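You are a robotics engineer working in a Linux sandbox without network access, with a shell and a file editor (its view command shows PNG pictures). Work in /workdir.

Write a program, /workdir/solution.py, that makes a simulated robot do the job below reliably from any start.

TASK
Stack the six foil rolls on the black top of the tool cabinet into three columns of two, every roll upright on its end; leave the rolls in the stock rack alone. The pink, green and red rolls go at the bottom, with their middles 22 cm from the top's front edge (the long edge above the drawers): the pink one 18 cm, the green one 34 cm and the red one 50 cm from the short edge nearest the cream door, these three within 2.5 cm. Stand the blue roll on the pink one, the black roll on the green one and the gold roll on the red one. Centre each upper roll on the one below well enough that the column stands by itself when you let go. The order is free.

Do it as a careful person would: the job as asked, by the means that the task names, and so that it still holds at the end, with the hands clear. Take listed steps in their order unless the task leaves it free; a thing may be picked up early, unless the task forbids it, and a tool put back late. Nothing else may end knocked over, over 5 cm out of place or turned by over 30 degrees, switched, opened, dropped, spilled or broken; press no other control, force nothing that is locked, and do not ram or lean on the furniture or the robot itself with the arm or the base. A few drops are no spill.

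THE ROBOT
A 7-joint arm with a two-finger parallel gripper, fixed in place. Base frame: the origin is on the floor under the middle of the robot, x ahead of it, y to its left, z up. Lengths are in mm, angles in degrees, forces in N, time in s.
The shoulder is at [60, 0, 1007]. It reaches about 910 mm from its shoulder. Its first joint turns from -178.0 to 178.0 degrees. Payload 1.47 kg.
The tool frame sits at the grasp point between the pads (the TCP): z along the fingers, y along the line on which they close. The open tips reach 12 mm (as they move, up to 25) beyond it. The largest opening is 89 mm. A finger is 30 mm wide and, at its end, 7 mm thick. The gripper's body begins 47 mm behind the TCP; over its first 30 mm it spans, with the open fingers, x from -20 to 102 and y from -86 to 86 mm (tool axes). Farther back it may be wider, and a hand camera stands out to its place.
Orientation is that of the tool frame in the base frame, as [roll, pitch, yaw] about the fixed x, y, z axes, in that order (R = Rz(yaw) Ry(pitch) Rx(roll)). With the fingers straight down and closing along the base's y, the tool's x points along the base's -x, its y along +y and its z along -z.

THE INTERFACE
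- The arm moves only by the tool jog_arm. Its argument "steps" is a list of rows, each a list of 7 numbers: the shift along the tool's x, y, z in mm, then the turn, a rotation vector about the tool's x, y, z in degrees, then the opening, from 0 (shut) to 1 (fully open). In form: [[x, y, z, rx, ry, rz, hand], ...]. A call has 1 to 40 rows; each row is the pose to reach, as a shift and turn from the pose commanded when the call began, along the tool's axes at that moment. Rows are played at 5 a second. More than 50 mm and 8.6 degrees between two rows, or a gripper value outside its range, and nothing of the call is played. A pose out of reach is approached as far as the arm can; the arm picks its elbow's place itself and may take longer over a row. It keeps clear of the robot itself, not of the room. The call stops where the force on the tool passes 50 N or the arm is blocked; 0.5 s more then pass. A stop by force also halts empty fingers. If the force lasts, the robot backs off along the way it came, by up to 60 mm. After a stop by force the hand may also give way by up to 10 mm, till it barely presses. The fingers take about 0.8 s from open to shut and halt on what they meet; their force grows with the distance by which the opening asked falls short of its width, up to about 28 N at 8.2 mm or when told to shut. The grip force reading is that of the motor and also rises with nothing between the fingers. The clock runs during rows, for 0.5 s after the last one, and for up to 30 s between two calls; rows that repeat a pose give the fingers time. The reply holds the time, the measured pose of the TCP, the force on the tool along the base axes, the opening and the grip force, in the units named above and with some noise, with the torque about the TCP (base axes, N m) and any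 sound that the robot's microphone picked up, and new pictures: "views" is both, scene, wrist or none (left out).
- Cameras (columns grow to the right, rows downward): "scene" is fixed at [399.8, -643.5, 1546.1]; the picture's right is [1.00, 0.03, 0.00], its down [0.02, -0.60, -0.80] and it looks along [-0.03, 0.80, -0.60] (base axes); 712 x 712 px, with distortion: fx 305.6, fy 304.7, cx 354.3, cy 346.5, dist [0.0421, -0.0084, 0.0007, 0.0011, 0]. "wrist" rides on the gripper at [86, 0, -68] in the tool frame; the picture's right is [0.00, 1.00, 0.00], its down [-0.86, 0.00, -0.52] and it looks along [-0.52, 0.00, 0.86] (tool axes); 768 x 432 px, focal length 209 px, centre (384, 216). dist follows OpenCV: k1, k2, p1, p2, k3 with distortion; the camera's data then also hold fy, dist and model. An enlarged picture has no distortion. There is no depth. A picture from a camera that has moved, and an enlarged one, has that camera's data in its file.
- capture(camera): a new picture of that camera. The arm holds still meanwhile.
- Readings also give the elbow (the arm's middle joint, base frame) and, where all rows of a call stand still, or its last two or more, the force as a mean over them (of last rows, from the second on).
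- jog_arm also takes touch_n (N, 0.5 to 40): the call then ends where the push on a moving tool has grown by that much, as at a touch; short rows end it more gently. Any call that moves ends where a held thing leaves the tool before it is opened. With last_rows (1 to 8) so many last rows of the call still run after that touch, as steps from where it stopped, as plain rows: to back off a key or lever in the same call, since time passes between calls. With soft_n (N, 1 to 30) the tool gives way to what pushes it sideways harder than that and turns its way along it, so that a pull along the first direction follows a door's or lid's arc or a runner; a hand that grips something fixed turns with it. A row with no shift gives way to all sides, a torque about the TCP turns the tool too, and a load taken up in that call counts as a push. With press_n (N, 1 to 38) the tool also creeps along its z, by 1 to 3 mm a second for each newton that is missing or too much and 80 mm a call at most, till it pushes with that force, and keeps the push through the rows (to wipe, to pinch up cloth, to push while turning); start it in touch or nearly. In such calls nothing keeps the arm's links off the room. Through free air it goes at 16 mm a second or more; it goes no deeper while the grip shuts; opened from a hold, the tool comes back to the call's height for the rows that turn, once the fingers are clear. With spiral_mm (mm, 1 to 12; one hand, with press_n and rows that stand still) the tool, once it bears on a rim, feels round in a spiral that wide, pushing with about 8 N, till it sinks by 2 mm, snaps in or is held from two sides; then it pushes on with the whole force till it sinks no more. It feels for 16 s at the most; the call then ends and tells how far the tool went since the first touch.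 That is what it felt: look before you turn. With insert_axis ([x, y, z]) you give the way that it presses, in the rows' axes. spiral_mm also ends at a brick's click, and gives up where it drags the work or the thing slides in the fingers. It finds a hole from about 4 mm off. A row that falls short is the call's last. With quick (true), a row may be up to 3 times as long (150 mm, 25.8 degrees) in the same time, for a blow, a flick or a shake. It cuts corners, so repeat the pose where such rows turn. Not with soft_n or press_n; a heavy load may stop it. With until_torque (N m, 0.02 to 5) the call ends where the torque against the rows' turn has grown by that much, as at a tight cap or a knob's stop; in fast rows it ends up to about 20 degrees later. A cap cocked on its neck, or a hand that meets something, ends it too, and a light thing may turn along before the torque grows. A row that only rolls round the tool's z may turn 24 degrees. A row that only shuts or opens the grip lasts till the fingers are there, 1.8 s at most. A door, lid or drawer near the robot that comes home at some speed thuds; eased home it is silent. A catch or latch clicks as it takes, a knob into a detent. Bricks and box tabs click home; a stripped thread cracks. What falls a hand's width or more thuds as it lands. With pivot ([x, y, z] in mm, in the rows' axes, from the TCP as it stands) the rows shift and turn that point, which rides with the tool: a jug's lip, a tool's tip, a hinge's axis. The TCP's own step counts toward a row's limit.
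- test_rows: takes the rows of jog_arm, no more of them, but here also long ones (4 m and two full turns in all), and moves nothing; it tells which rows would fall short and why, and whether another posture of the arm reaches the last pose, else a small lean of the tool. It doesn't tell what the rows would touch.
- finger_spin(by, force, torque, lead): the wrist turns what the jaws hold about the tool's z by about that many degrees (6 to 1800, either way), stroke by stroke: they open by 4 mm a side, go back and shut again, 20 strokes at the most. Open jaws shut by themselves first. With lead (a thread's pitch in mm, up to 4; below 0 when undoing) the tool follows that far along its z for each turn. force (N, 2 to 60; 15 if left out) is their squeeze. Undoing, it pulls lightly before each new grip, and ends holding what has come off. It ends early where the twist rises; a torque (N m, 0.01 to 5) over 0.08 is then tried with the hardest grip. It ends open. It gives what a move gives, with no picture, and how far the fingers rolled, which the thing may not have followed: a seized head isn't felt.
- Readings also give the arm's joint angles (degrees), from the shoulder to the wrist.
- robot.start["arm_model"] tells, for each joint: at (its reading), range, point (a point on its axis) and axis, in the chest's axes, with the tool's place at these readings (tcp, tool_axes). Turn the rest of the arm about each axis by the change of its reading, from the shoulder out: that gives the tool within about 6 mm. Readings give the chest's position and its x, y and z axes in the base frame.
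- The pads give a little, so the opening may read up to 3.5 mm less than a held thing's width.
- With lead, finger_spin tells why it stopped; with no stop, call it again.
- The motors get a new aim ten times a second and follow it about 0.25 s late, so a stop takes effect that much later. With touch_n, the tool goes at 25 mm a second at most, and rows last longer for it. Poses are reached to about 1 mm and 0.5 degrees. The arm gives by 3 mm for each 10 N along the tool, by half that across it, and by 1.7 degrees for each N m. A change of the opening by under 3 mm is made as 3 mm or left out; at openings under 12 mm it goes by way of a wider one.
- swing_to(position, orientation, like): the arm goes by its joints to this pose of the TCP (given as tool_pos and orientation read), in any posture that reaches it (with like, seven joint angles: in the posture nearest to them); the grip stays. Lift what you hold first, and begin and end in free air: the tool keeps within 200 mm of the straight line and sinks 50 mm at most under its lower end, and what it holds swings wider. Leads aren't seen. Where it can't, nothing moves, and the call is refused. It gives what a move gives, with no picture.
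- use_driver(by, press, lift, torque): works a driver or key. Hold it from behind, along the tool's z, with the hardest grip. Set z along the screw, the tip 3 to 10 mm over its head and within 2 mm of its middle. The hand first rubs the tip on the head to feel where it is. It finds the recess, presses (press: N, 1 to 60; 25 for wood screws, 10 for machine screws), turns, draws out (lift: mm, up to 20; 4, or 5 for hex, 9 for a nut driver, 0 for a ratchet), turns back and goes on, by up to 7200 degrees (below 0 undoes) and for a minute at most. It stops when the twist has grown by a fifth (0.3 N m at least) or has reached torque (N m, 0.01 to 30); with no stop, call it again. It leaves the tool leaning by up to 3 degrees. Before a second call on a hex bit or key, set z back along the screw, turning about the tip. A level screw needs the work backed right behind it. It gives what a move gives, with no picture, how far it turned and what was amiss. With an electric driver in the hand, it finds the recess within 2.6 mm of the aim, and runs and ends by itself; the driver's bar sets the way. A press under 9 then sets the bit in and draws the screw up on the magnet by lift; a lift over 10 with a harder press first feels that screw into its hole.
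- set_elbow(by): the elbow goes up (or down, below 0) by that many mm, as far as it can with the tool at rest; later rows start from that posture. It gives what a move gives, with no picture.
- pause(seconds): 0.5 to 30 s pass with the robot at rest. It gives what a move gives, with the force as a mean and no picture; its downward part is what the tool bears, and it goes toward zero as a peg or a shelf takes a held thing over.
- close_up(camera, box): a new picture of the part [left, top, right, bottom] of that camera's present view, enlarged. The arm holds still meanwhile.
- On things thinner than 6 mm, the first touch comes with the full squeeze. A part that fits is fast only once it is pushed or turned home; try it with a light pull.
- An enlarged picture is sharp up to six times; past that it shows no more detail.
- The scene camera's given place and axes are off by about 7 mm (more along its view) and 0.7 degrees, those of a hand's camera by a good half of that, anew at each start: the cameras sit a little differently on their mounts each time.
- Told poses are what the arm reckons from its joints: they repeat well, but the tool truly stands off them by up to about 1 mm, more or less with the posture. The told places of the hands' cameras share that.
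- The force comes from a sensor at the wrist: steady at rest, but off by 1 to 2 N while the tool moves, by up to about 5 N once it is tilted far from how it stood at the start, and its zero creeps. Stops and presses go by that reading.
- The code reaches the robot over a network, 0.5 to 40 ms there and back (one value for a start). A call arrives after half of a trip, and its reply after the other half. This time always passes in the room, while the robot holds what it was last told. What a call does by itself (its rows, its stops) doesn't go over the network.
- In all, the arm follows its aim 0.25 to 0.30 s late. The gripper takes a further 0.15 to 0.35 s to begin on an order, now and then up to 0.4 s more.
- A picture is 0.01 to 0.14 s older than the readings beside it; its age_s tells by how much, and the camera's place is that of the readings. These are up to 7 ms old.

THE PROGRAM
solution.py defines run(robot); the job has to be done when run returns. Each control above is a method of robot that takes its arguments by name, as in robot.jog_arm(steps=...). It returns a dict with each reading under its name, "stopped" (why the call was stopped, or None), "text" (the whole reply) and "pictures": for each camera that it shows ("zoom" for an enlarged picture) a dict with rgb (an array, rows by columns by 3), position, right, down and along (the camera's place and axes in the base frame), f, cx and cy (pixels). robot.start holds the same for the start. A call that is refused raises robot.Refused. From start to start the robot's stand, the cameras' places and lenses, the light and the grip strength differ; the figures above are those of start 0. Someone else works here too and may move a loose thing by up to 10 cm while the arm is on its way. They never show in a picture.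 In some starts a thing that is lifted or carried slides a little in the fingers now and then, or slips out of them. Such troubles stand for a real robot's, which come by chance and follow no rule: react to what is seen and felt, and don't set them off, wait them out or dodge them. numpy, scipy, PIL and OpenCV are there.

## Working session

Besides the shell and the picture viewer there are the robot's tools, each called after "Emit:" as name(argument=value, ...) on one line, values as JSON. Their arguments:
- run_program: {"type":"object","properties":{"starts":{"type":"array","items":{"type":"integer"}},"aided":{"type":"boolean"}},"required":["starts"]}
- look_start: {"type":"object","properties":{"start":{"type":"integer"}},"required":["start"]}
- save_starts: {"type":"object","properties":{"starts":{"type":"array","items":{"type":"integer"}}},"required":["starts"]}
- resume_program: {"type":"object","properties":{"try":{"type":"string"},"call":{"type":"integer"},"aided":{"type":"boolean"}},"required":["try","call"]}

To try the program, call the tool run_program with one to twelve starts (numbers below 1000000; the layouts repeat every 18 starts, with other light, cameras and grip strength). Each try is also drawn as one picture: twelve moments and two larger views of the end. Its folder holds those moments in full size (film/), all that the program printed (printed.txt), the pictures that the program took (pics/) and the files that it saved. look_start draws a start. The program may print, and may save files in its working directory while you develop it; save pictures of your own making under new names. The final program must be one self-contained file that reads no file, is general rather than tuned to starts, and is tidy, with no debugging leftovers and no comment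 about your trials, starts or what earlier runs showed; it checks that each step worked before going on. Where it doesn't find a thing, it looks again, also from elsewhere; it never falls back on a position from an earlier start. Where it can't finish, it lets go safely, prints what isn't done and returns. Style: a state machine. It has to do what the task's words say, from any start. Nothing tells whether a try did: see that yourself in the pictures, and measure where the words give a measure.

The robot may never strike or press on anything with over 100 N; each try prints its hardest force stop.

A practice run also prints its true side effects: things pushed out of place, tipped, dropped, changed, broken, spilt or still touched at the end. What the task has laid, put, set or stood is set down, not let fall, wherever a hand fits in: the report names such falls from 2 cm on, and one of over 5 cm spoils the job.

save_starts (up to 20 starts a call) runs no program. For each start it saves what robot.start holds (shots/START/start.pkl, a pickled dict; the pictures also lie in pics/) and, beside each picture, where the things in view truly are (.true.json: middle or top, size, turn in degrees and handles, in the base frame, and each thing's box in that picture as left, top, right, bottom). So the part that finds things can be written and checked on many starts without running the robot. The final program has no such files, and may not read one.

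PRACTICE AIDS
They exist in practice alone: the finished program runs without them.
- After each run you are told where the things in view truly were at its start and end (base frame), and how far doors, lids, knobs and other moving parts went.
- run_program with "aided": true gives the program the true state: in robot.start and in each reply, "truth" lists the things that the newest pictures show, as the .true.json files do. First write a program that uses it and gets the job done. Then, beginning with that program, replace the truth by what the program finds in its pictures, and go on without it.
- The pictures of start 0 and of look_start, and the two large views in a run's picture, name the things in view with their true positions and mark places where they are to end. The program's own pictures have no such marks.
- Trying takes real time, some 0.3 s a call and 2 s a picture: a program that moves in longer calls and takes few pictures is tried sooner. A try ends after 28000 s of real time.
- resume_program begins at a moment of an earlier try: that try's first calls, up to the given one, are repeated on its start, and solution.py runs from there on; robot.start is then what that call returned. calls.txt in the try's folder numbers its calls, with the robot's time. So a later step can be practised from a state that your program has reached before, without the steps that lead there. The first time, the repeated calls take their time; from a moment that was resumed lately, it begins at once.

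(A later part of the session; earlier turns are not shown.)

View /tmp/m_scene0.png

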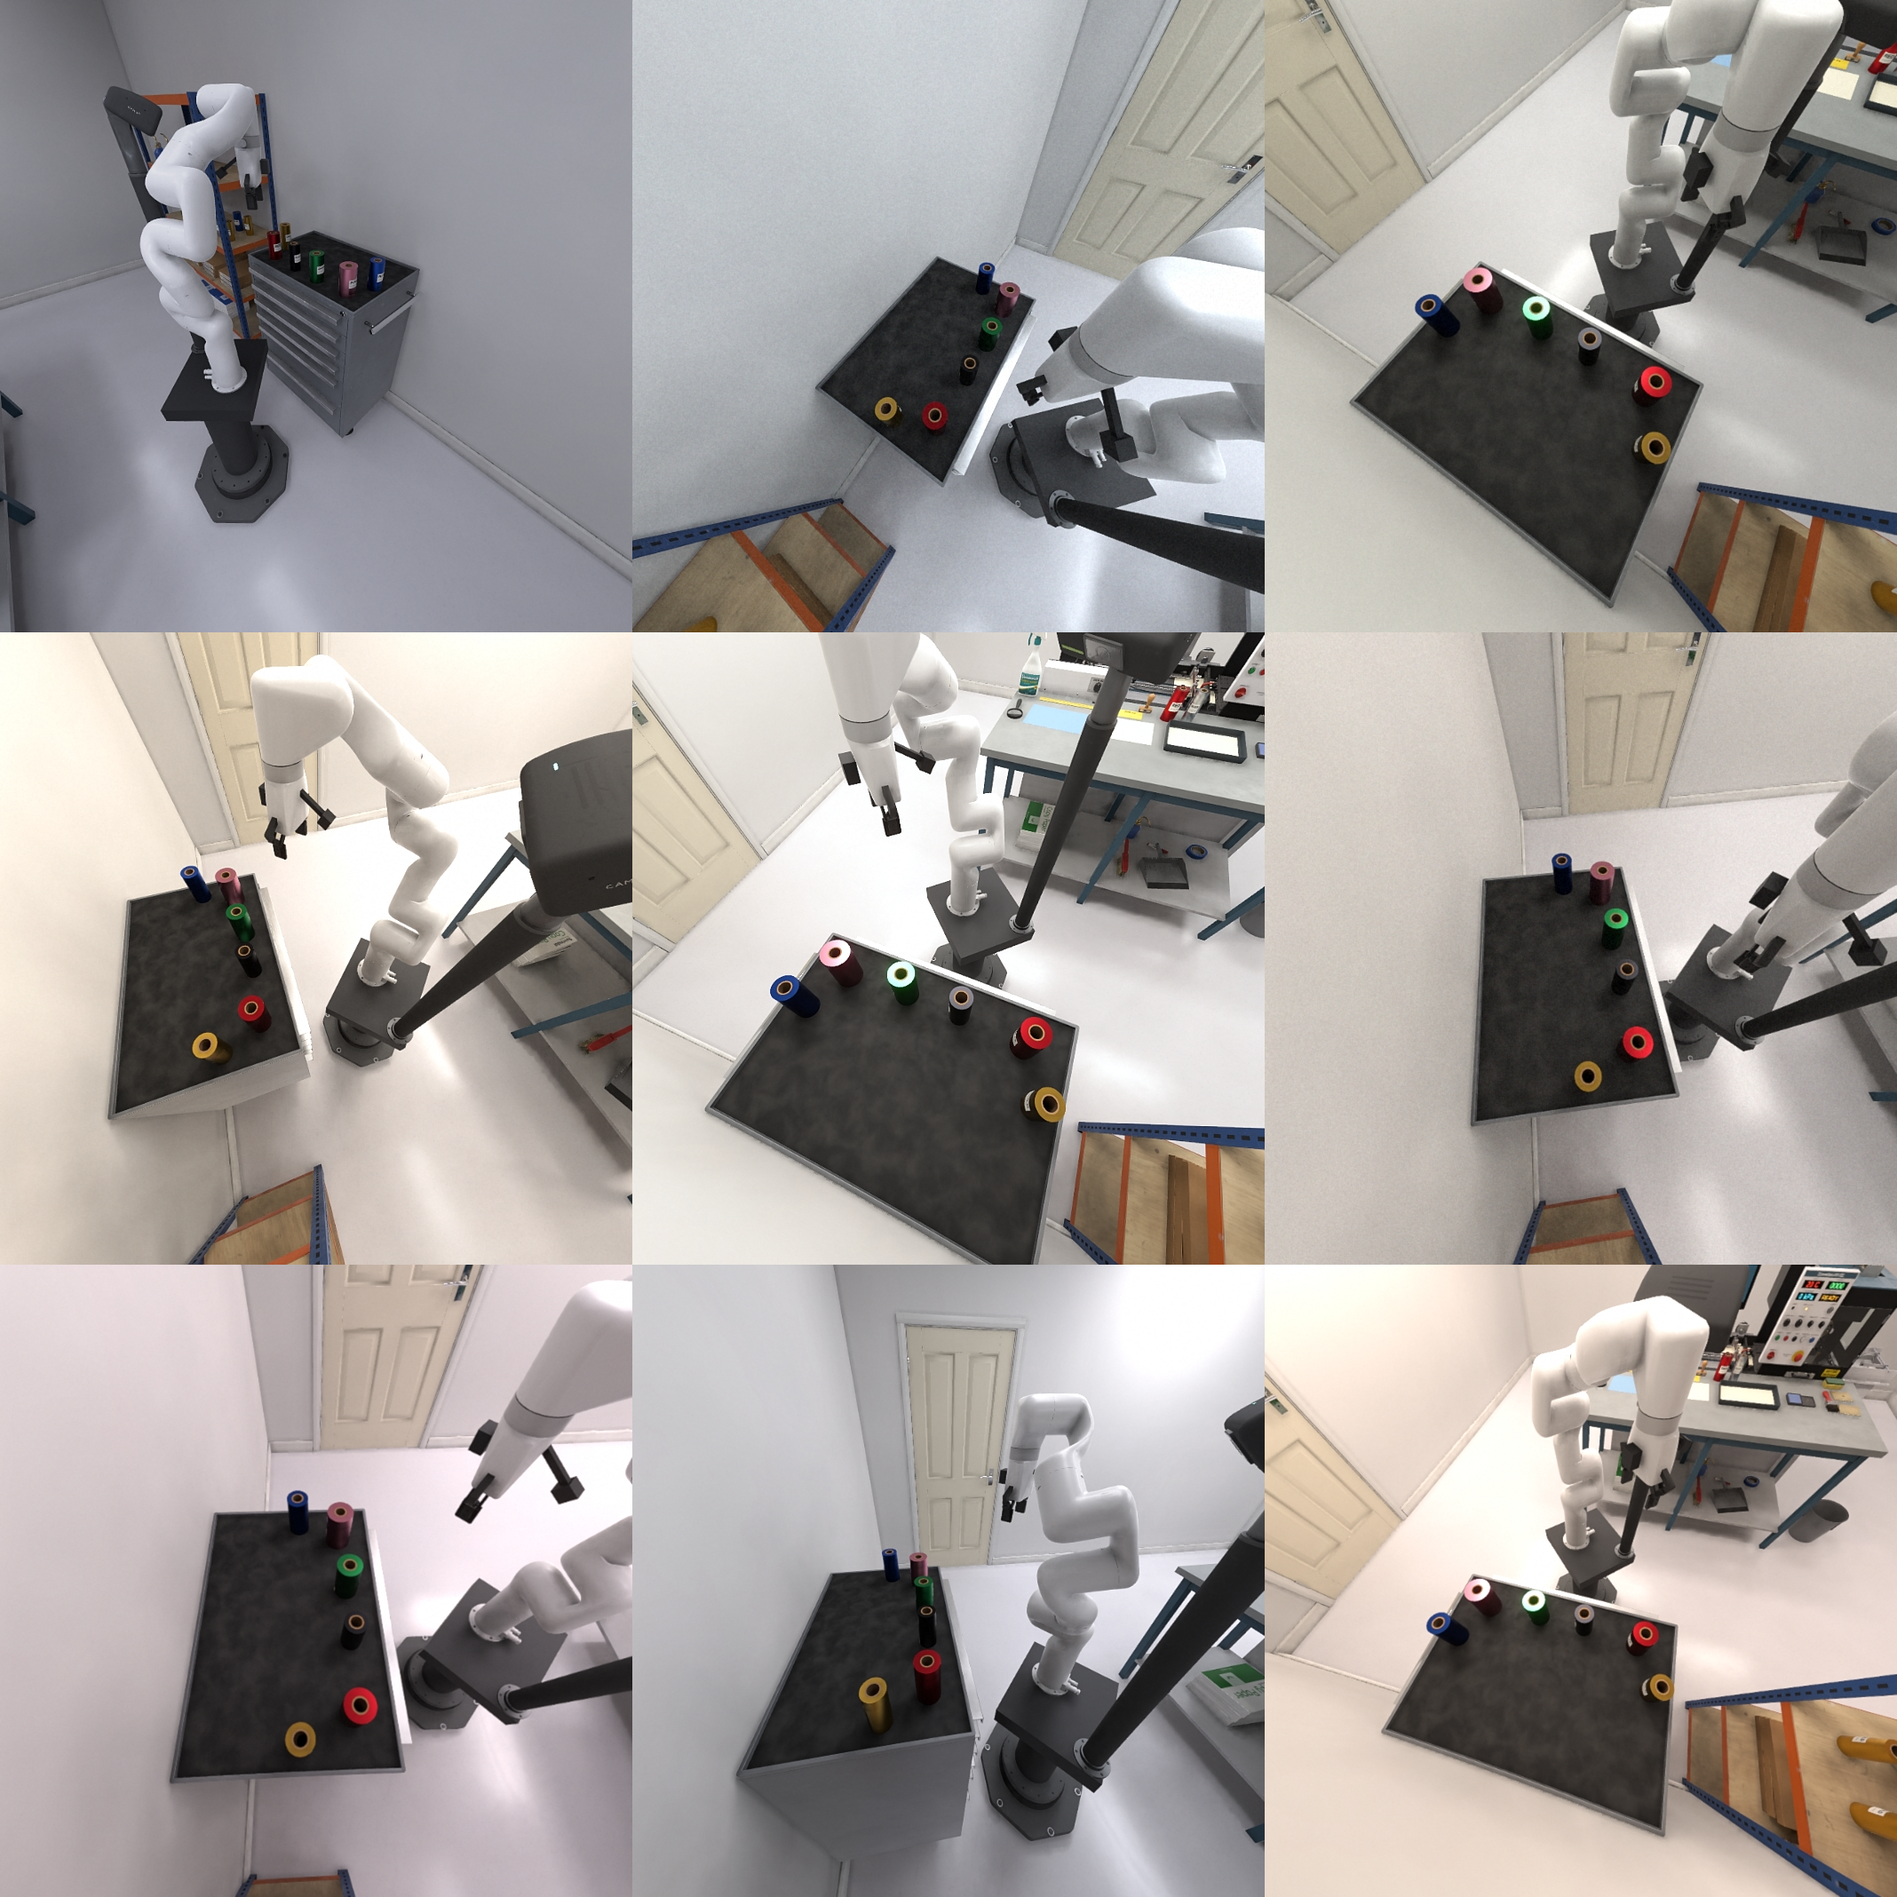

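View /tmp/m_wrist0.png

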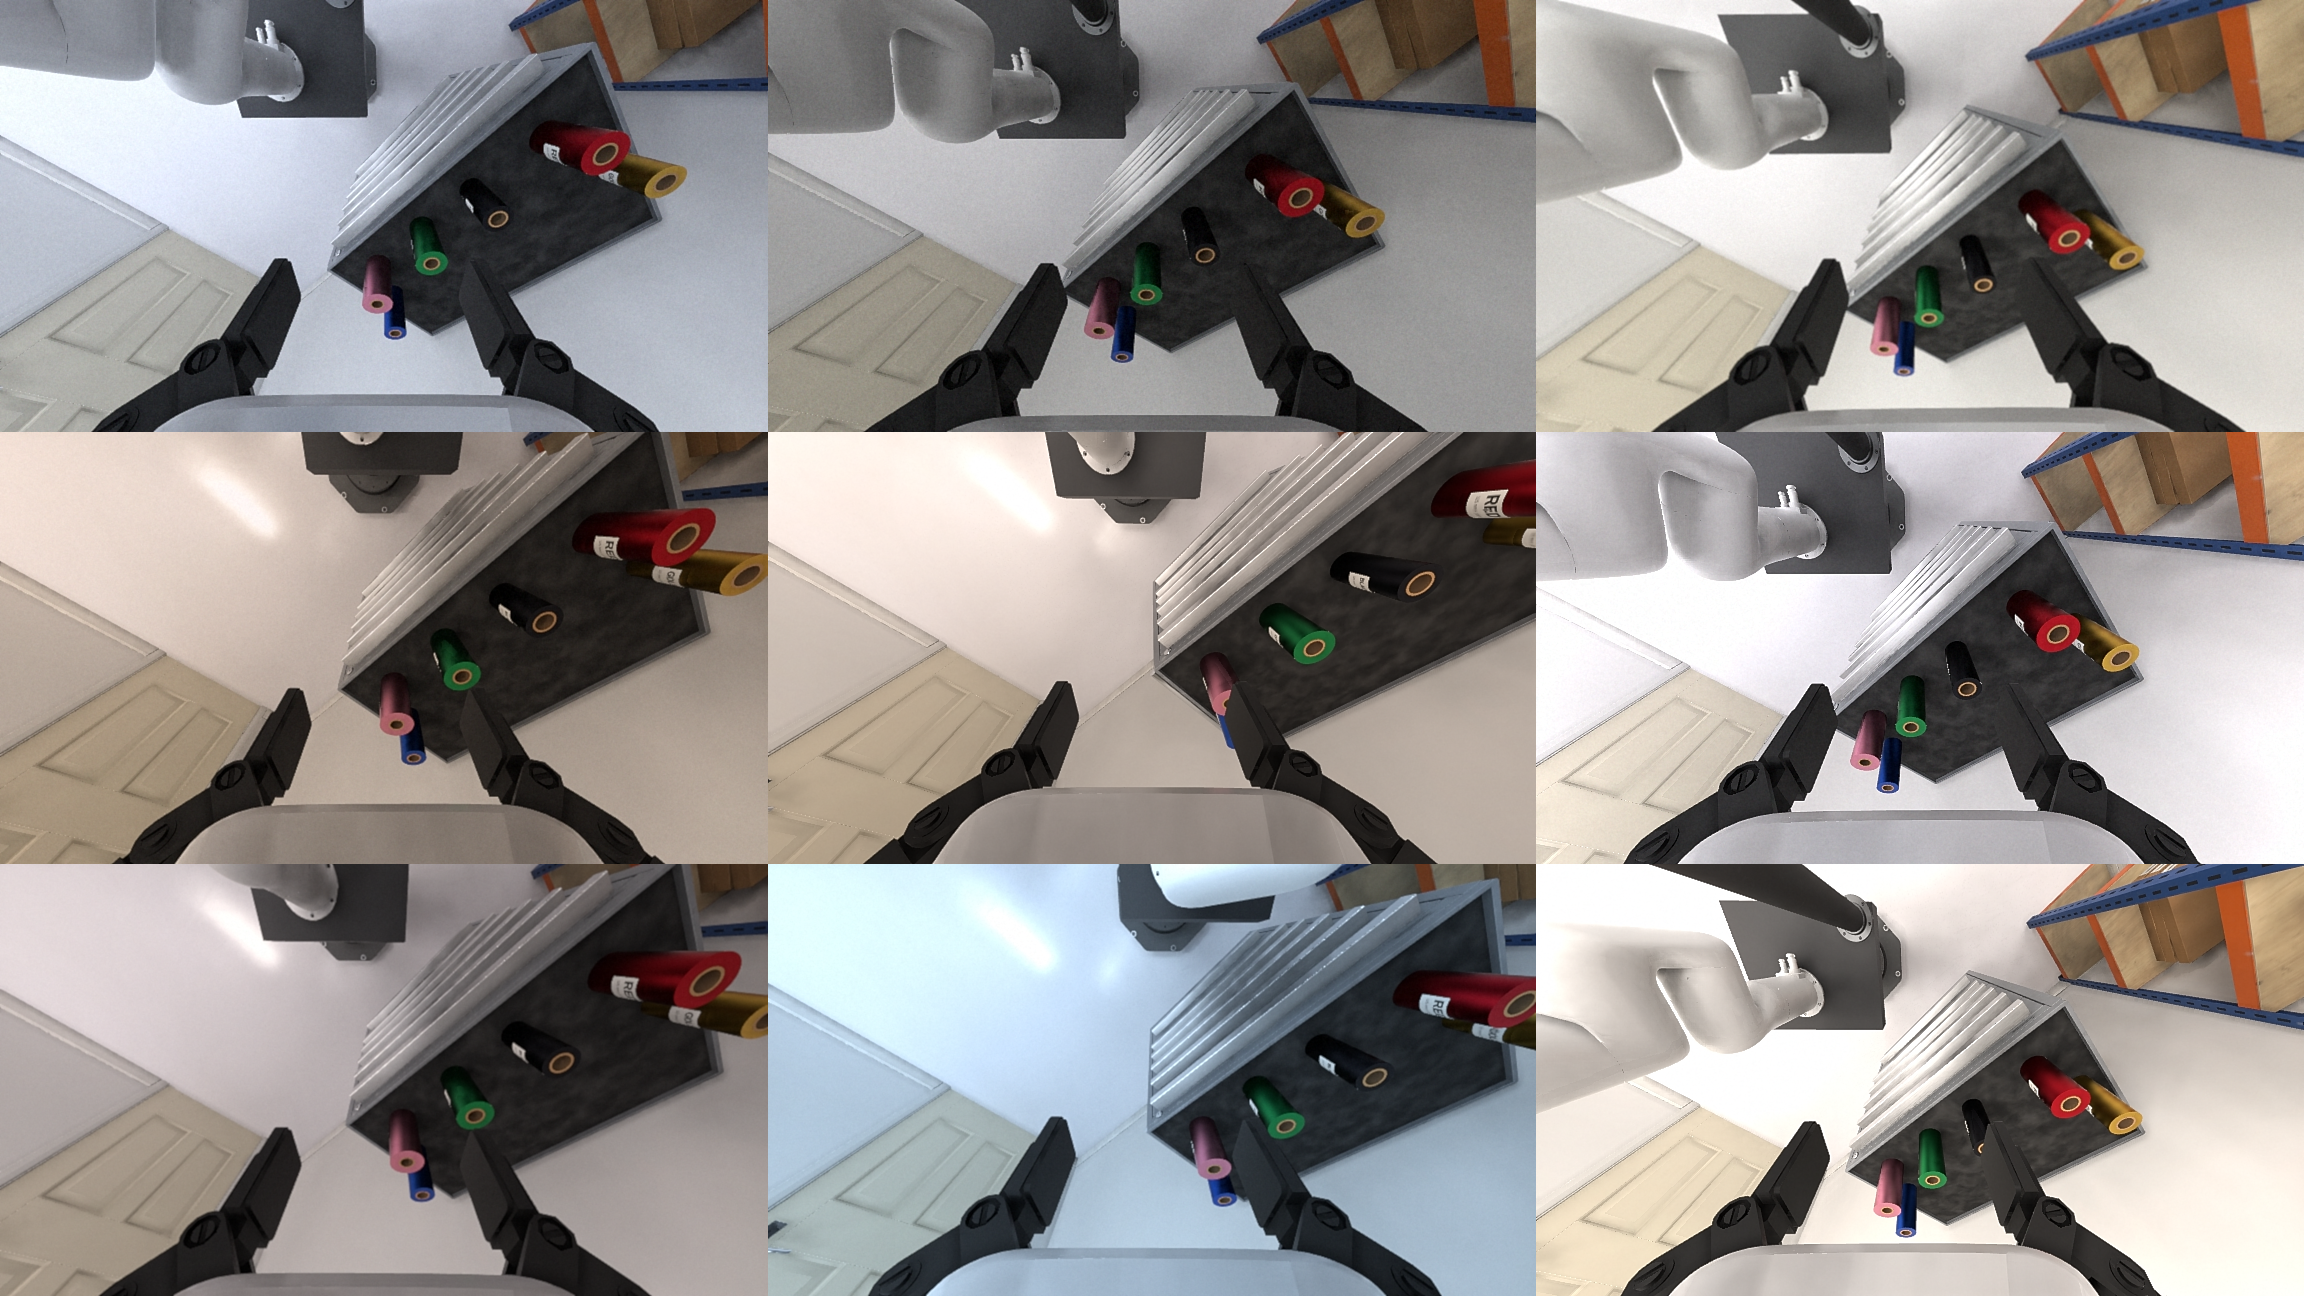

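```bash
cd /workdir; mkdir -p dev; cat > dev/kin.py <<'E'
import pickle,json,numpy as np
from scipy.spatial.transform import Rotation as Rot
from scipy.optimize import least_squares
s=pickle.load(open('/workdir/shots/0/start.pkl','rb'))
M=s['arm_model']
def fk(q):
    R=np.eye(3);t=np.zeros(3);pts=[]
    for i in range(7):
        a=np.array(M['axis'][i]);p=np.array(M['point'][i])
        pts.append(R@p+t+[0,0,1007])
        Ri=Rot.from_rotvec(a/np.linalg.norm(a)*np.radians(q[i]-M['at'][i])).as_matrix()
        t=t+R@(p-Ri@p);R=R@Ri
    return R@np.array(M['tcp'])+t+[0,0,1007],R@np.array(M['tool_axes']).T,pts
def ori(head,tilt):
    return Rot.from_euler('ZYX',[head,-tilt,180],degrees=True).as_matrix()
if __name__=='__main__':
    for i in range(18):
        s=pickle.load(open(f'shots/{i}/start.pkl','rb'));w=s['pictures']['wrist']
        R=Rot.from_euler('xyz',s['orientation'],degrees=True).as_matrix()
        print(i,np.round(R.T@(w['position']-s['tool_pos']),1),np.round(R.T@w['along'],3),np.round(R.T@w['right'],3), s['pictures']['scene']['rgb'].shape)
    print(ori(0,45).round(2))
    for tilt in (0,25,35,45,60,90):
      for z in (1000,1060,1210,1350):
        ok=[]
        for r in range(250,960,25):
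            def f(x):
                p,R,_=fk([0,x[0],0,x[1],0,x[2],0])
                return np.r_[p[[0,2]]-[60+r,z],200*(R[:,2]-ori(0,tilt)[:,2])]
            o=least_squares(f,[0,90,90],bounds=([-116,5,-95],[118,178,176]))
            if o.cost<3: ok.append((r,o.x.round().tolist()))
        print(tilt,z,ok[0] if ok else None,ok[-1] if ok else None)
E
python3 dev/kin.py
```

```text
0 [ 86.7   0.5 -68.5] [-0.516 -0.001  0.857] [-0.002  1.     0.   ] (712, 712, 3)
1 [ 86.7  -0.3 -68.2] [-0.517  0.     0.856] [-0.001  1.    -0.001] (712, 712, 3)
2 [ 87.1   0.3 -68.6] [-0.517 -0.     0.856] [-0.002  1.    -0.001] (712, 712, 3)
3 [ 87.3   0.2 -68.6] [-0.516  0.001  0.856] [ 0.001  1.    -0.   ] (712, 712, 3)
4 [ 85.2  -0.3 -66.1] [-0.517 -0.     0.856] [0.    1.    0.001] (712, 712, 3)
5 [ 85.9   0.2 -68.6] [-0.516 -0.     0.856] [-0.  1.  0.] (712, 712, 3)
6 [ 86.   -0.3 -68.7] [-0.518 -0.001  0.855] [-0.002  1.    -0.   ] (712, 712, 3)
7 [ 86.7   0.5 -68.8] [-0.519 -0.     0.855] [-0.  1.  0.] (712, 712, 3)
8 [ 86.5  -0.3 -68.2] [-0.516 -0.002  0.857] [-0.001  1.     0.001] (712, 712, 3)
9 [ 86.   -0.  -68.2] [-0.517  0.001  0.856] [-0.     1.    -0.001] (712, 712, 3)
10 [ 86.   -0.1 -68.3] [-0.518  0.001  0.855] [ 0.001  1.    -0.   ] (712, 712, 3)
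11 [ 86.2  -0.5 -68.9] [-0.515  0.001  0.857] [ 0.001  1.    -0.001] (712, 712, 3)
12 [ 87.2   0.3 -68.6] [-0.517 -0.002  0.856] [-0.001  1.     0.002] (712, 712, 3)
13 [ 86.6  -0.4 -68.5] [-0.517 -0.     0.856] [0.    1.    0.001] (712, 712, 3)
14 [ 87.1  -0.  -68.7] [-0.519  0.001  0.855] [0.001 1.    0.   ] (712, 712, 3)
15 [ 86.1  -0.1 -68.5] [-0.517  0.     0.856] [-0.001  1.    -0.   ] (712, 712, 3)
16 [ 86.1  -0.1 -68.6] [-0.518 -0.001  0.856] [-0.002  1.    -0.   ] (712, 712, 3)
17 [ 87.    0.3 -68.3] [-0.517 -0.002  0.856] [-0.003  1.     0.   ] (712, 712, 3)
[[ 0.71 -0.    0.71]
 [-0.   -1.   -0.  ]
 [ 0.71  0.   -0.71]]
0 1000 (250, [-47.0, 149.0, 77.0]) (675, [51.0, 35.0, 93.0])
0 1060 (250, [-46.0, 139.0, 87.0]) (650, [48.0, 30.0, 101.0])
0 1210 (250, [-35.0, 107.0, 108.0]) (525, [22.0, 46.0, 112.0])
0 1350 (250, [-14.0, 60.0, 134.0]) (350, [15.0, 23.0, 142.0])
25 1000 (250, [-75.0, 168.0, 62.0]) (775, [47.0, 51.0, 56.0])
25 1060 (250, [-71.0, 157.0, 69.0]) (775, [58.0, 23.0, 74.0])
25 1210 (250, [-57.0, 127.0, 85.0]) (675, [30.0, 44.0, 81.0])
25 1350 (250, [-39.0, 91.0, 103.0]) (525, [13.0, 42.0, 100.0])
35 1000 (250, [-89.0, 176.0, 58.0]) (825, [55.0, 43.0, 47.0])
35 1060 (250, [-82.0, 165.0, 62.0]) (800, [46.0, 49.0, 50.0])
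35 1210 (250, [-66.0, 135.0, 76.0]) (725, [32.0, 47.0, 66.0])
35 1350 (250, [-48.0, 101.0, 92.0]) (600, [17.0, 43.0, 85.0])
45 1000 (325, [-68.0, 178.0, 25.0]) (850, [55.0, 49.0, 31.0])
45 1060 (250, [-95.0, 173.0, 57.0]) (850, [58.0, 35.0, 42.0])
45 1210 (250, [-75.0, 144.0, 66.0]) (775, [36.0, 46.0, 52.0])
45 1350 (250, [-57.0, 112.0, 80.0]) (675, [26.0, 37.0, 72.0])
60 1000 (400, [-35.0, 177.0, -21.0]) (900, [75.0, 23.0, 22.0])
60 1060 (350, [-67.0, 178.0, 9.0]) (875, [56.0, 48.0, 16.0])
60 1210 (250, [-88.0, 156.0, 52.0]) (825, [40.0, 51.0, 29.0])
60 1350 (250, [-69.0, 127.0, 61.0]) (750, [30.0, 43.0, 47.0])
90 1000 (425, [16.0, 169.0, -95.0]) (875, [74.0, 48.0, -32.0])
90 1060 (400, [-8.0, 177.0, -79.0]) (875, [66.0, 52.0, -28.0])
90 1210 (325, [-77.0, 178.0, -11.0]) (875, [59.0, 41.0, -10.0])
90 1350 (250, [-86.0, 155.0, 21.0]) (825, [43.0, 45.0, 2.0])
```

```bash
cd /workdir; cat > solution.py <<'E'
import numpy as np, pickle
from scipy.spatial.transform import Rotation as Rot
TILT=35
SH=np.array([60.,0])
def ori(head,tilt=TILT):
    return Rot.from_euler('ZYX',[head,-tilt,180],degrees=True)
def bearing(p):
    return np.degrees(np.arctan2(p[1]-SH[1],p[0]-SH[0]))
class A:
    def __init__(s,robot):
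        s.robot=robot;s.r=robot.start;s.truth={};s.log=[];s.note(robot.start,'start');s.open=1
    def note(s,r,tag=''):
        s.r=r
        for t in r.get('truth',[]) or []:
            if isinstance(t,dict): s.truth[t['name'].split()[0]]=t
        print(tag,r['clock'],r['tool_pos'],r['orientation'],'F',r['force'],'M',r['moment'],'w',r['gripper_width'],r['grip_force'],r['joint angles'],r['stopped'],[k for k in r if 'sound' in k and r[k]])
        if r.get('pictures'):
            s.log.append((tag,r))
        return r
    def go(s,p,R,tag='',step=35,views='none',hold=1,**kw):
        p0=np.array(s.r['tool_pos']);R0=Rot.from_euler('xyz',s.r['orientation'],degrees=True)
        d=R0.inv().apply(np.array(p)-p0);w=(R0.inv()*R).as_rotvec(degrees=True)
        n=int(min(38,max(1,np.ceil(np.linalg.norm(d)/step),np.ceil(np.linalg.norm(w)/7))))
        rows=[[*(d*k/n),*(w*k/n),s.open] for k in range(1,n+1)]
        rows+=[rows[-1]]*hold
        return s.note(s.robot.jog_arm(steps=[[float(x) for x in r] for r in rows],views=views,**kw),tag)
    def grip(s,o,tag,views='none'):
        s.open=o
        return s.note(s.robot.jog_arm(steps=[[0,0,0,0,0,0,o]]*4,views=views),tag)
def run(robot):
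    a=A(robot)
    print(type(robot.start['truth']))
    try: job(a,robot)
    finally: pickle.dump(a.log,open('log.pkl','wb'))
def job(a,robot):
    top=np.array(a.truth['tool']['top']);u=np.array([.7071,-.7071,0]);v=np.array([.7071,.7071,0])
    h=bearing(top)
    p=top-330*v+[0,0,340]
    h=bearing(p)
    a.note(robot.swing_to(position=p.tolist(),orientation=ori(45).as_euler('xyz',degrees=True).tolist(),like=[h,-40,0,100,0,90,0]),'swing')
    a.note(robot.capture(camera='wrist'),'survey')
    r=a.note(robot.close_up(camera='wrist',box=[192,40,576,256]),'zoom')
    print({k:(x.shape if k=='rgb' else x) for k,x in r['pictures']['zoom'].items()})
    for du,hh in ((200,10),(-200,80)):
        a.go(top-200*v+du*u+[0,0,300],ori(hh),'survey',views='wrist')
    goals={'pink':top+160*u-9*v,'green':top-9*v,'red':top-160*u-9*v}
    for n,on in (('red',None),('green',None),('pink',None),('blue','pink'),('black','green'),('gold','red')):
        def c(n): return np.array(a.truth[n]['centre'])+[0,0,63]
        p=np.array(a.r['tool_pos']);R=Rot.from_euler('xyz',a.r['orientation'],degrees=True)
        a.go([*p[:2],1260],R,'up')
        a.go([*c(n)[:2],1260],ori(bearing(c(n))),n+' over',views='wrist')
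        for k in range(3):
            t=c(n);R=ori(bearing(t))
            a.go(t+[0,0,50]-R.apply([0,0,25]),R,n+' near',views='wrist')
            if np.linalg.norm(c(n)-t)<3: break
            print('MOVED',t,c(n))
        a.go(t-[0,0,25],R,n+' down',step=20,views='wrist')
        a.grip(0,n+' shut',views='wrist')
        a.go(t-[0,0,25]+[0,0,25],R,n+' lift',step=10,views='wrist',hold=3)
        g=goals[n]+[0,0,125] if on is None else c(on)+[0,0,125]
        if on: a.go([*t[:2],g[2]],R,n+' raise',step=20,views='wrist',hold=3)
        R=ori(bearing(g))
        a.go(g,R,n+' carry',step=20,views='wrist',hold=3)
        print(a.truth[n])
        a.go(g-[0,0,35],R,n+' lower',step=3,views='wrist',touch_n=3,hold=0)
        print(a.r['text'])
        a.grip(1,n+' open')
        p=np.array(a.r['tool_pos'])
        a.go(p+[0,0,60]-R.apply([0,0,25]),R,n+' back',step=20,views='wrist')
        print(a.truth[n])
    p=top-250*v+[0,0,380]
    a.go([*a.r['tool_pos'][:2],1290],R)
    a.go(p,ori(45),'final',views='both')
E
```

```text
(no output)
```

Emit:
run_program(starts=[0], aided=true)

```text
start 0: the program crashed; ended at 0 s after 1 calls; force stops 0; side effects: none; picture: runs/002_start0/film.png
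truly, at the start (base frame, mm): pink foil roll middle [502.0, 247.0, 1022.0], turned 45.0 degrees; tool cabinet top top [437.0, 508.0, 960.0], turned -45.0 degrees; blue foil roll middle [615.0, 290.0, 1022.0], turned 45.0 degrees; green foil roll middle [382.0, 353.0, 1022.0], turned 45.0 degrees; black foil roll middle [283.0, 452.0, 1022.0], turned 45.0 degrees; red foil roll middle [177.0, 573.0, 1022.0], turned 45.0 degrees; gold foil roll middle [219.0, 686.0, 1022.0], turned 45.0 degrees
truly, at the end (base frame, mm): pink foil roll middle [502.0, 247.0, 1022.0], turned 45.0 degrees; tool cabinet top top [437.0, 508.0, 960.0], turned -45.0 degrees; blue foil roll middle [615.0, 290.0, 1022.0], turned 45.0 degrees; green foil roll middle [382.0, 353.0, 1022.0], turned 45.0 degrees; black foil roll middle [283.0, 452.0, 1022.0], turned 45.0 degrees; red foil roll middle [177.0, 573.0, 1022.0], turned 45.0 degrees; gold foil roll middle [219.0, 686.0, 1022.0], turned 45.0 degrees
start 0.0 [185.5, 260.5, 1311.5] [-180.0, 0.0, 179.9] F [0.0, 0.0, 0.0] M [0.0, 0.0, 0.0] w 88.7 0.1 [62.1, -15.6, 1.4, 71.8, 0.5, 123.8, -116.1] None []
<class 'list'>
Traceback (most recent call last):
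  File "solution.py", line 33, in run
    try: job(a,robot)
         ~~~^^^^^^^^^
  File "solution.py", line 40, in job
    a.note(robot.swing_to(position=p.tolist(),orientation=ori(45).as_euler('xyz',degrees=True).tolist(),like=[h,-40,0,100,0,90,0]),'swing')
           ~~~~~~~~~~~~~~^^^^^^^^^^^^^^^^^^^^^^^^^^^^^^^^^^^^^^^^^^^^^^^^^^^^^^^^^^^^^^^^^^^^^^^^^^^^^^^^^^^^^^^^^^^^^^^^^^^^^^^^^
Refused: it found no way there; nothing moved
```

Emit:
run_program(starts=[0,3,7,16], aided=true)

```text
start 0: the program ran to its end; ended at 5 s after 4 calls; force stops 0; side effects: none; picture: runs/003_start0/film.png
truly, at the start (base frame, mm): pink foil roll middle [502.0, 247.0, 1022.0], turned 45.0 degrees; tool cabinet top top [437.0, 508.0, 960.0], turned -45.0 degrees; blue foil roll middle [615.0, 290.0, 1022.0], turned 45.0 degrees; green foil roll middle [382.0, 353.0, 1022.0], turned 45.0 degrees; black foil roll middle [283.0, 452.0, 1022.0], turned 45.0 degrees; red foil roll middle [177.0, 573.0, 1022.0], turned 45.0 degrees; gold foil roll middle [219.0, 686.0, 1022.0], turned 45.0 degrees
truly, at the end (base frame, mm): pink foil roll middle [502.0, 247.0, 1022.0], turned 45.0 degrees; tool cabinet top top [437.0, 508.0, 960.0], turned -45.0 degrees; blue foil roll middle [615.0, 290.0, 1022.0], turned 45.0 degrees; green foil roll middle [382.0, 353.0, 1022.0], turned 45.0 degrees; black foil roll middle [283.0, 452.0, 1022.0], turned 45.0 degrees; red foil roll middle [177.0, 573.0, 1022.0], turned 45.0 degrees; gold foil roll middle [219.0, 686.0, 1022.0], turned 45.0 degrees; top tool cabinet drawer middle [367.0, 438.0, 872.0], slid to 0.0 (shut 0.0, open 375.0)
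truly, parts that move: top tool cabinet drawer slides from 0 (shut) to 375 (open) mm: 0 at the start, 0 to 0 on the way, 0 at the end
start 0.0 [185.5, 260.5, 1311.5] [-180.0, 0.0, 179.9] F [0.0, 0.0, 0.0] M [0.0, 0.0, 0.0] w 88.7 0.1 [62.1, -15.6, 1.4, 71.8, 0.5, 123.8, -116.1] None []
<class 'list'>
every row is in reach
roll 1.8 [185.6, 260.8, 1312.0] [179.9, 0.2, 63.8] F [0.0, 0.3, 0.1] M [-0.03, 0.01, 0.0] w 88.7 0.1 [41.1, -16.1, 15.2, 71.2, 4.9, 124.4, -5.3] None []
[26.7, -10.9, 1303.1]
survey 3.8 [297.6, 321.9, 1300.2] [-179.8, -35.4, 53.7] F [0.3, 0.0, -0.1] M [0.01, 0.02, 0.01] w 88.7 0.1 [39.2, -32.3, 7.9, 104.8, 8.5, 72.1, -6.5] None []
[-32.1, -65.9, 1282.0]
swing 4.9 [298.2, 320.8, 1300.2] [179.7, -35.0, 53.5] F [0.4, -0.2, -0.1] M [0.04, 0.05, 0.03] w 88.7 0.1 [53.7, -31.6, -0.1, 104.5, -0.4, 72.1, 0.2] None []
[-3.8, -87.9, 1284.1]

start 3: the program ran to its end; ended at 6 s after 4 calls; force stops 0; side effects: none; picture: runs/003_start3/film.png
truly, at the start (base frame, mm): pink foil roll middle [608.0, 71.0, 1022.0], turned 45.0 degrees; tool cabinet top top [543.0, 331.0, 960.0], turned -45.0 degrees; blue foil roll middle [721.0, 113.0, 1022.0], turned 45.0 degrees; green foil roll middle [488.0, 177.0, 1022.0], turned 45.0 degrees; black foil roll middle [389.0, 276.0, 1022.0], turned 45.0 degrees; red foil roll middle [283.0, 396.0, 1022.0], turned 45.0 degrees; gold foil roll middle [325.0, 509.0, 1022.0], turned 45.0 degrees
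truly, at the end (base frame, mm): pink foil roll middle [608.0, 71.0, 1022.0], turned 45.0 degrees; tool cabinet top top [543.0, 331.0, 960.0], turned -45.0 degrees; blue foil roll middle [721.0, 113.0, 1022.0], turned 45.0 degrees; green foil roll middle [488.0, 177.0, 1022.0], turned 45.0 degrees; black foil roll middle [389.0, 276.0, 1022.0], turned 45.0 degrees; red foil roll middle [283.0, 396.0, 1022.0], turned 45.0 degrees; gold foil roll middle [325.0, 509.0, 1022.0], turned 45.0 degrees; top tool cabinet drawer middle [473.0, 261.0, 872.0], slid to 0.0 (shut 0.0, open 375.0)
truly, parts that move: top tool cabinet drawer slides from 0 (shut) to 375 (open) mm: 0 at the start, 0 to 0 on the way, 0 at the end
start 0.0 [356.7, 46.2, 1285.8] [-179.9, 0.0, -180.0] F [0.0, 0.0, 0.0] M [0.0, 0.0, 0.0] w 88.7 0.2 [81.5, -29.4, -38.4, 78.1, -21.5, 123.8, -145.5] None []
<class 'list'>
every row is in reach
roll 2.4 [356.8, 46.7, 1285.3] [179.7, 0.0, 8.7] F [0.1, 0.0, 0.0] M [0.0, 0.01, 0.0] w 88.7 0.0 [36.1, -19.3, -17.2, 79.6, -6.7, 118.7, 8.0] None []
[29.1, -42.0, 1299.9]
survey 4.6 [388.4, 225.8, 1301.0] [-179.8, -34.8, 34.7] F [-0.9, -0.7, 0.4] M [0.06, -0.11, 0.0] w 88.7 0.2 [46.0, -31.8, -6.6, 104.0, -6.2, 72.9, 4.5] None []
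[-12.0, -82.9, 1282.9]
swing 5.6 [390.4, 226.6, 1299.7] [-179.7, -35.0, 34.1] F [-0.9, -0.6, 0.5] M [0.04, -0.11, 0.0] w 88.7 0.0 [33.4, -31.5, 0.5, 104.5, 0.7, 72.0, -0.3] None []
[-31.0, -59.0, 1284.0]

start 7: the program ran to its end; ended at 7 s after 4 calls; force stops 0; side effects: none; picture: runs/003_start7/film.png
truly, at the start (base frame, mm): pink foil roll middle [608.0, 71.0, 1022.0], turned 45.0 degrees; tool cabinet top top [543.0, 331.0, 960.0], turned -45.0 degrees; blue foil roll middle [721.0, 113.0, 1022.0], turned 45.0 degrees; green foil roll middle [488.0, 177.0, 1022.0], turned 45.0 degrees; black foil roll middle [389.0, 276.0, 1022.0], turned 45.0 degrees; red foil roll middle [283.0, 396.0, 1022.0], turned 45.0 degrees; gold foil roll middle [325.0, 509.0, 1022.0], turned 45.0 degrees
truly, at the end (base frame, mm): pink foil roll middle [608.0, 71.0, 1022.0], turned 45.0 degrees; tool cabinet top top [543.0, 331.0, 960.0], turned -45.0 degrees; blue foil roll middle [721.0, 113.0, 1022.0], turned 45.0 degrees; green foil roll middle [488.0, 177.0, 1022.0], turned 45.0 degrees; black foil roll middle [389.0, 276.0, 1022.0], turned 45.0 degrees; red foil roll middle [283.0, 396.0, 1022.0], turned 45.0 degrees; gold foil roll middle [325.0, 509.0, 1022.0], turned 45.0 degrees; top tool cabinet drawer middle [473.0, 261.0, 872.0], slid to 0.0 (shut 0.0, open 375.0)
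truly, parts that move: top tool cabinet drawer slides from 0 (shut) to 375 (open) mm: 0 at the start, 0 to 0 on the way, 0 at the end
start 0.0 [315.6, -56.2, 1286.0] [-180.0, 0.1, -180.0] F [0.0, 0.0, 0.0] M [0.0, 0.0, 0.0] w 88.8 0.1 [-91.6, -38.4, 32.5, 82.2, 25.4, 128.7, 131.5] None []
<class 'list'>
every row is in reach
roll 2.4 [316.3, -56.3, 1286.1] [179.9, 0.1, -12.3] F [-0.2, 0.0, 0.0] M [0.0, -0.04, -0.01] w 88.8 0.1 [-38.2, -25.5, 14.0, 84.3, 6.9, 120.5, -9.7] None []
[5.2, 60.1, 1293.0]
survey 5.0 [389.5, 226.8, 1300.2] [-180.0, -35.3, 34.1] F [-0.3, -0.6, -0.2] M [0.03, -0.05, -0.01] w 88.8 0.0 [-23.5, -40.8, 28.0, 102.7, 35.3, 81.7, -25.5] None []
[-74.1, 85.0, 1259.0]
swing 6.8 [390.5, 226.1, 1299.5] [-179.9, -34.8, 34.3] F [0.1, -0.1, -0.2] M [-0.02, -0.01, -0.02] w 88.8 0.1 [33.4, -31.4, 0.5, 104.4, 0.6, 72.2, -0.5] None []
[-29.9, -59.1, 1284.0]

start 16: the program ran to its end; ended at 7 s after 4 calls; force stops 0; side effects: none; picture: runs/003_start16/film.png
truly, at the start (base frame, mm): pink foil roll middle [608.0, 71.0, 1022.0], turned 45.0 degrees; tool cabinet top top [543.0, 331.0, 960.0], turned -45.0 degrees; blue foil roll middle [721.0, 113.0, 1022.0], turned 45.0 degrees; green foil roll middle [488.0, 177.0, 1022.0], turned 45.0 degrees; black foil roll middle [389.0, 276.0, 1022.0], turned 45.0 degrees; red foil roll middle [283.0, 396.0, 1022.0], turned 45.0 degrees; gold foil roll middle [325.0, 509.0, 1022.0], turned 45.0 degrees
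truly, at the end (base frame, mm): pink foil roll middle [608.0, 71.0, 1022.0], turned 45.0 degrees; tool cabinet top top [543.0, 331.0, 960.0], turned -45.0 degrees; blue foil roll middle [721.0, 113.0, 1022.0], turned 45.0 degrees; green foil roll middle [488.0, 177.0, 1022.0], turned 45.0 degrees; black foil roll middle [389.0, 276.0, 1022.0], turned 45.0 degrees; red foil roll middle [283.0, 396.0, 1022.0], turned 45.0 degrees; gold foil roll middle [325.0, 509.0, 1022.0], turned 45.0 degrees; top tool cabinet drawer middle [473.0, 261.0, 872.0], slid to 0.0 (shut 0.0, open 375.0)
truly, parts that move: top tool cabinet drawer slides from 0 (shut) to 375 (open) mm: 0 at the start, 0 to 0 on the way, 0 at the end
start 0.0 [320.3, 2.9, 1286.4] [-179.7, 0.1, 180.0] F [0.0, 0.0, 0.0] M [0.0, 0.0, 0.0] w 88.7 0.0 [-95.0, -45.3, 32.3, 80.7, 32.4, 134.7, 133.1] None []
<class 'list'>
every row is in reach
roll 2.6 [320.5, 2.6, 1286.7] [179.8, -0.1, 1.0] F [0.1, -0.1, 0.3] M [0.01, 0.02, -0.01] w 88.7 0.1 [-34.2, -27.0, 18.3, 84.3, 9.4, 121.0, -13.9] None []
[-3.9, 64.1, 1291.1]
survey 4.8 [390.8, 226.6, 1299.8] [179.9, -34.7, 34.0] F [0.0, -0.3, -0.1] M [0.04, -0.05, 0.03] w 88.7 0.1 [-23.5, -40.3, 28.2, 102.1, 34.7, 81.9, -25.1] None []
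[-70.9, 83.9, 1260.0]
swing 6.7 [390.3, 226.4, 1299.9] [-179.8, -35.0, 34.1] F [-0.1, -0.1, 0.1] M [0.0, -0.04, 0.01] w 88.7 0.0 [33.2, -31.5, 0.7, 104.5, 0.8, 72.0, -0.3] None []
[-30.8, -59.0, 1283.9]
```

```bash
cd /workdir; python3 - <<'E'
s=open('dev/aided1.py').read()
a=s.index("    p=top-330*v");b=s.index("    a.note(robot.capture(camera='wrist'),'survey')")
s=s[:a]+'''    p0=np.array(a.r['tool_pos']);q=a.r['joint angles'];yaw=a.r['orientation'][2]
    j=bearing(p0)-yaw; j+=360*round((q[6]-j)/360)
    n=int(np.ceil(abs(j)/20))
    rows=[[0,0,0,0,0,-j*k/n,1] for k in range(1,n+1)]
    a.note(robot.jog_arm(steps=rows,views='none'),'roll')
    p=np.array([60+380*np.cos(np.radians(h)),380*np.sin(np.radians(h)),1300])
    a.go(p,ori(h),'survey',views='both')
    a.note(robot.swing_to(position=p.tolist(),orientation=ori(h).as_euler('xyz',degrees=True).tolist(),like=[h,-30,0,100,0,90,0]),'swing')
'''+s[b:]
s=s.replace("TILT=35","TILT=35\n_f=open('log.txt','w')\n_p=print\ndef print(*a): _p(*a,file=_f,flush=True)")
s=s.replace("p=top-250*v+[0,0,380]","p=np.array([60+380*np.cos(np.radians(h)),380*np.sin(np.radians(h)),1350])").replace("a.go(p,ori(45),'final'","a.go(p,ori(h),'final'")
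s=s.replace("((200,10),(-200,80))","((200,h-30),(-200,h+30))")
s=s.replace("[k for k in r if 'sound' in k and r[k]]","[(k,r[k]) for k in r if 'sound' in k and r[k]]")
open('solution.py','w').write(s);open('dev/aided2.py','w').write(s)
E
```

```text
(no output)
```

Emit:
run_program(starts=[0], aided=true)

```text
start 0: the program crashed; ended at 5 s after 4 calls; force stops 0; side effects: none; picture: runs/004_start0/film.png
truly, at the start (base frame, mm): pink foil roll middle [502.0, 247.0, 1022.0], turned 45.0 degrees; tool cabinet top top [437.0, 508.0, 960.0], turned -45.0 degrees; blue foil roll middle [615.0, 290.0, 1022.0], turned 45.0 degrees; green foil roll middle [382.0, 353.0, 1022.0], turned 45.0 degrees; black foil roll middle [283.0, 452.0, 1022.0], turned 45.0 degrees; red foil roll middle [177.0, 573.0, 1022.0], turned 45.0 degrees; gold foil roll middle [219.0, 686.0, 1022.0], turned 45.0 degrees
truly, at the end (base frame, mm): pink foil roll middle [502.0, 247.0, 1022.0], turned 45.0 degrees; tool cabinet top top [437.0, 508.0, 960.0], turned -45.0 degrees; blue foil roll middle [615.0, 290.0, 1022.0], turned 45.0 degrees; green foil roll middle [382.0, 353.0, 1022.0], turned 45.0 degrees; black foil roll middle [283.0, 452.0, 1022.0], turned 45.0 degrees; red foil roll middle [177.0, 573.0, 1022.0], turned 45.0 degrees; gold foil roll middle [219.0, 686.0, 1022.0], turned 45.0 degrees
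Traceback (most recent call last):
  File "solution.py", line 36, in run
    try: job(a,robot)
         ~~~^^^^^^^^^
  File "solution.py", line 49, in job
    a.note(robot.capture(camera='wrist'),'survey')
    ~~~~~~^^^^^^^^^^^^^^^^^^^^^^^^^^^^^^^^^^^^^^^^
  File "solution.py", line 19, in note
    print(tag,r['clock'],r['tool_pos'],r['orientation'],'F',r['force'],'M',r['moment'],'w',r['gripper_width'],r['grip_force'],r['joint angles'],r['stopped'],[(k,r[k]) for k in r if 'sound' in k and r[k]])
              ~^^^^^^^^^
KeyError: 'clock'
```

```bash
cd /workdir; python3 - <<'E'
s=open('dev/aided2.py').read()
s=s.replace("        s.r=r\n","        if 'clock' not in r: print(tag,list(r),r['text']); r={**s.r,**r}\n        s.r=r\n")
open('solution.py','w').write(s);open('dev/aided2.py','w').write(s)
E
```

```text
(no output)
```

Emit:
run_program(starts=[0], aided=true)

```text
start 0: the program ran to its end; ended at 140 s after 72 calls; force stops 0; side effects: none; picture: runs/005_start0/film.png
truly, at the start (base frame, mm): pink foil roll middle [502.0, 247.0, 1022.0], turned 45.0 degrees; tool cabinet top top [437.0, 508.0, 960.0], turned -45.0 degrees; blue foil roll middle [615.0, 290.0, 1022.0], turned 45.0 degrees; green foil roll middle [382.0, 353.0, 1022.0], turned 45.0 degrees; black foil roll middle [283.0, 452.0, 1022.0], turned 45.0 degrees; red foil roll middle [177.0, 573.0, 1022.0], turned 45.0 degrees; gold foil roll middle [219.0, 686.0, 1022.0], turned 45.0 degrees
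truly, at the end (base frame, mm): pink foil roll middle [544.0, 388.0, 1022.0], turned 54.0 degrees; tool cabinet top top [437.0, 508.0, 960.0], turned -45.0 degrees; blue foil roll middle [544.0, 388.0, 1147.0], turned 56.0 degrees; green foil roll middle [431.0, 502.0, 1022.0], turned 51.0 degrees; black foil roll middle [431.0, 502.0, 1147.0], turned 35.0 degrees; red foil roll middle [318.0, 615.0, 1022.0], turned 34.0 degrees; gold foil roll middle [319.0, 616.0, 1147.0], turned 36.0 degrees
truly, parts that move: top tool cabinet drawer slides from 0 (shut) to 375 (open) mm: 0 at the start, 0 to 0 on the way, 0 at the end; second tool cabinet drawer slides from 0 (shut) to 375 (open) mm: 0 at the start, 0 to 0 on the way, 0 at the end; third tool cabinet drawer slides from 0 (shut) to 375 (open) mm: 0 at the start, 0 to 0 on the way, 0 at the end
```

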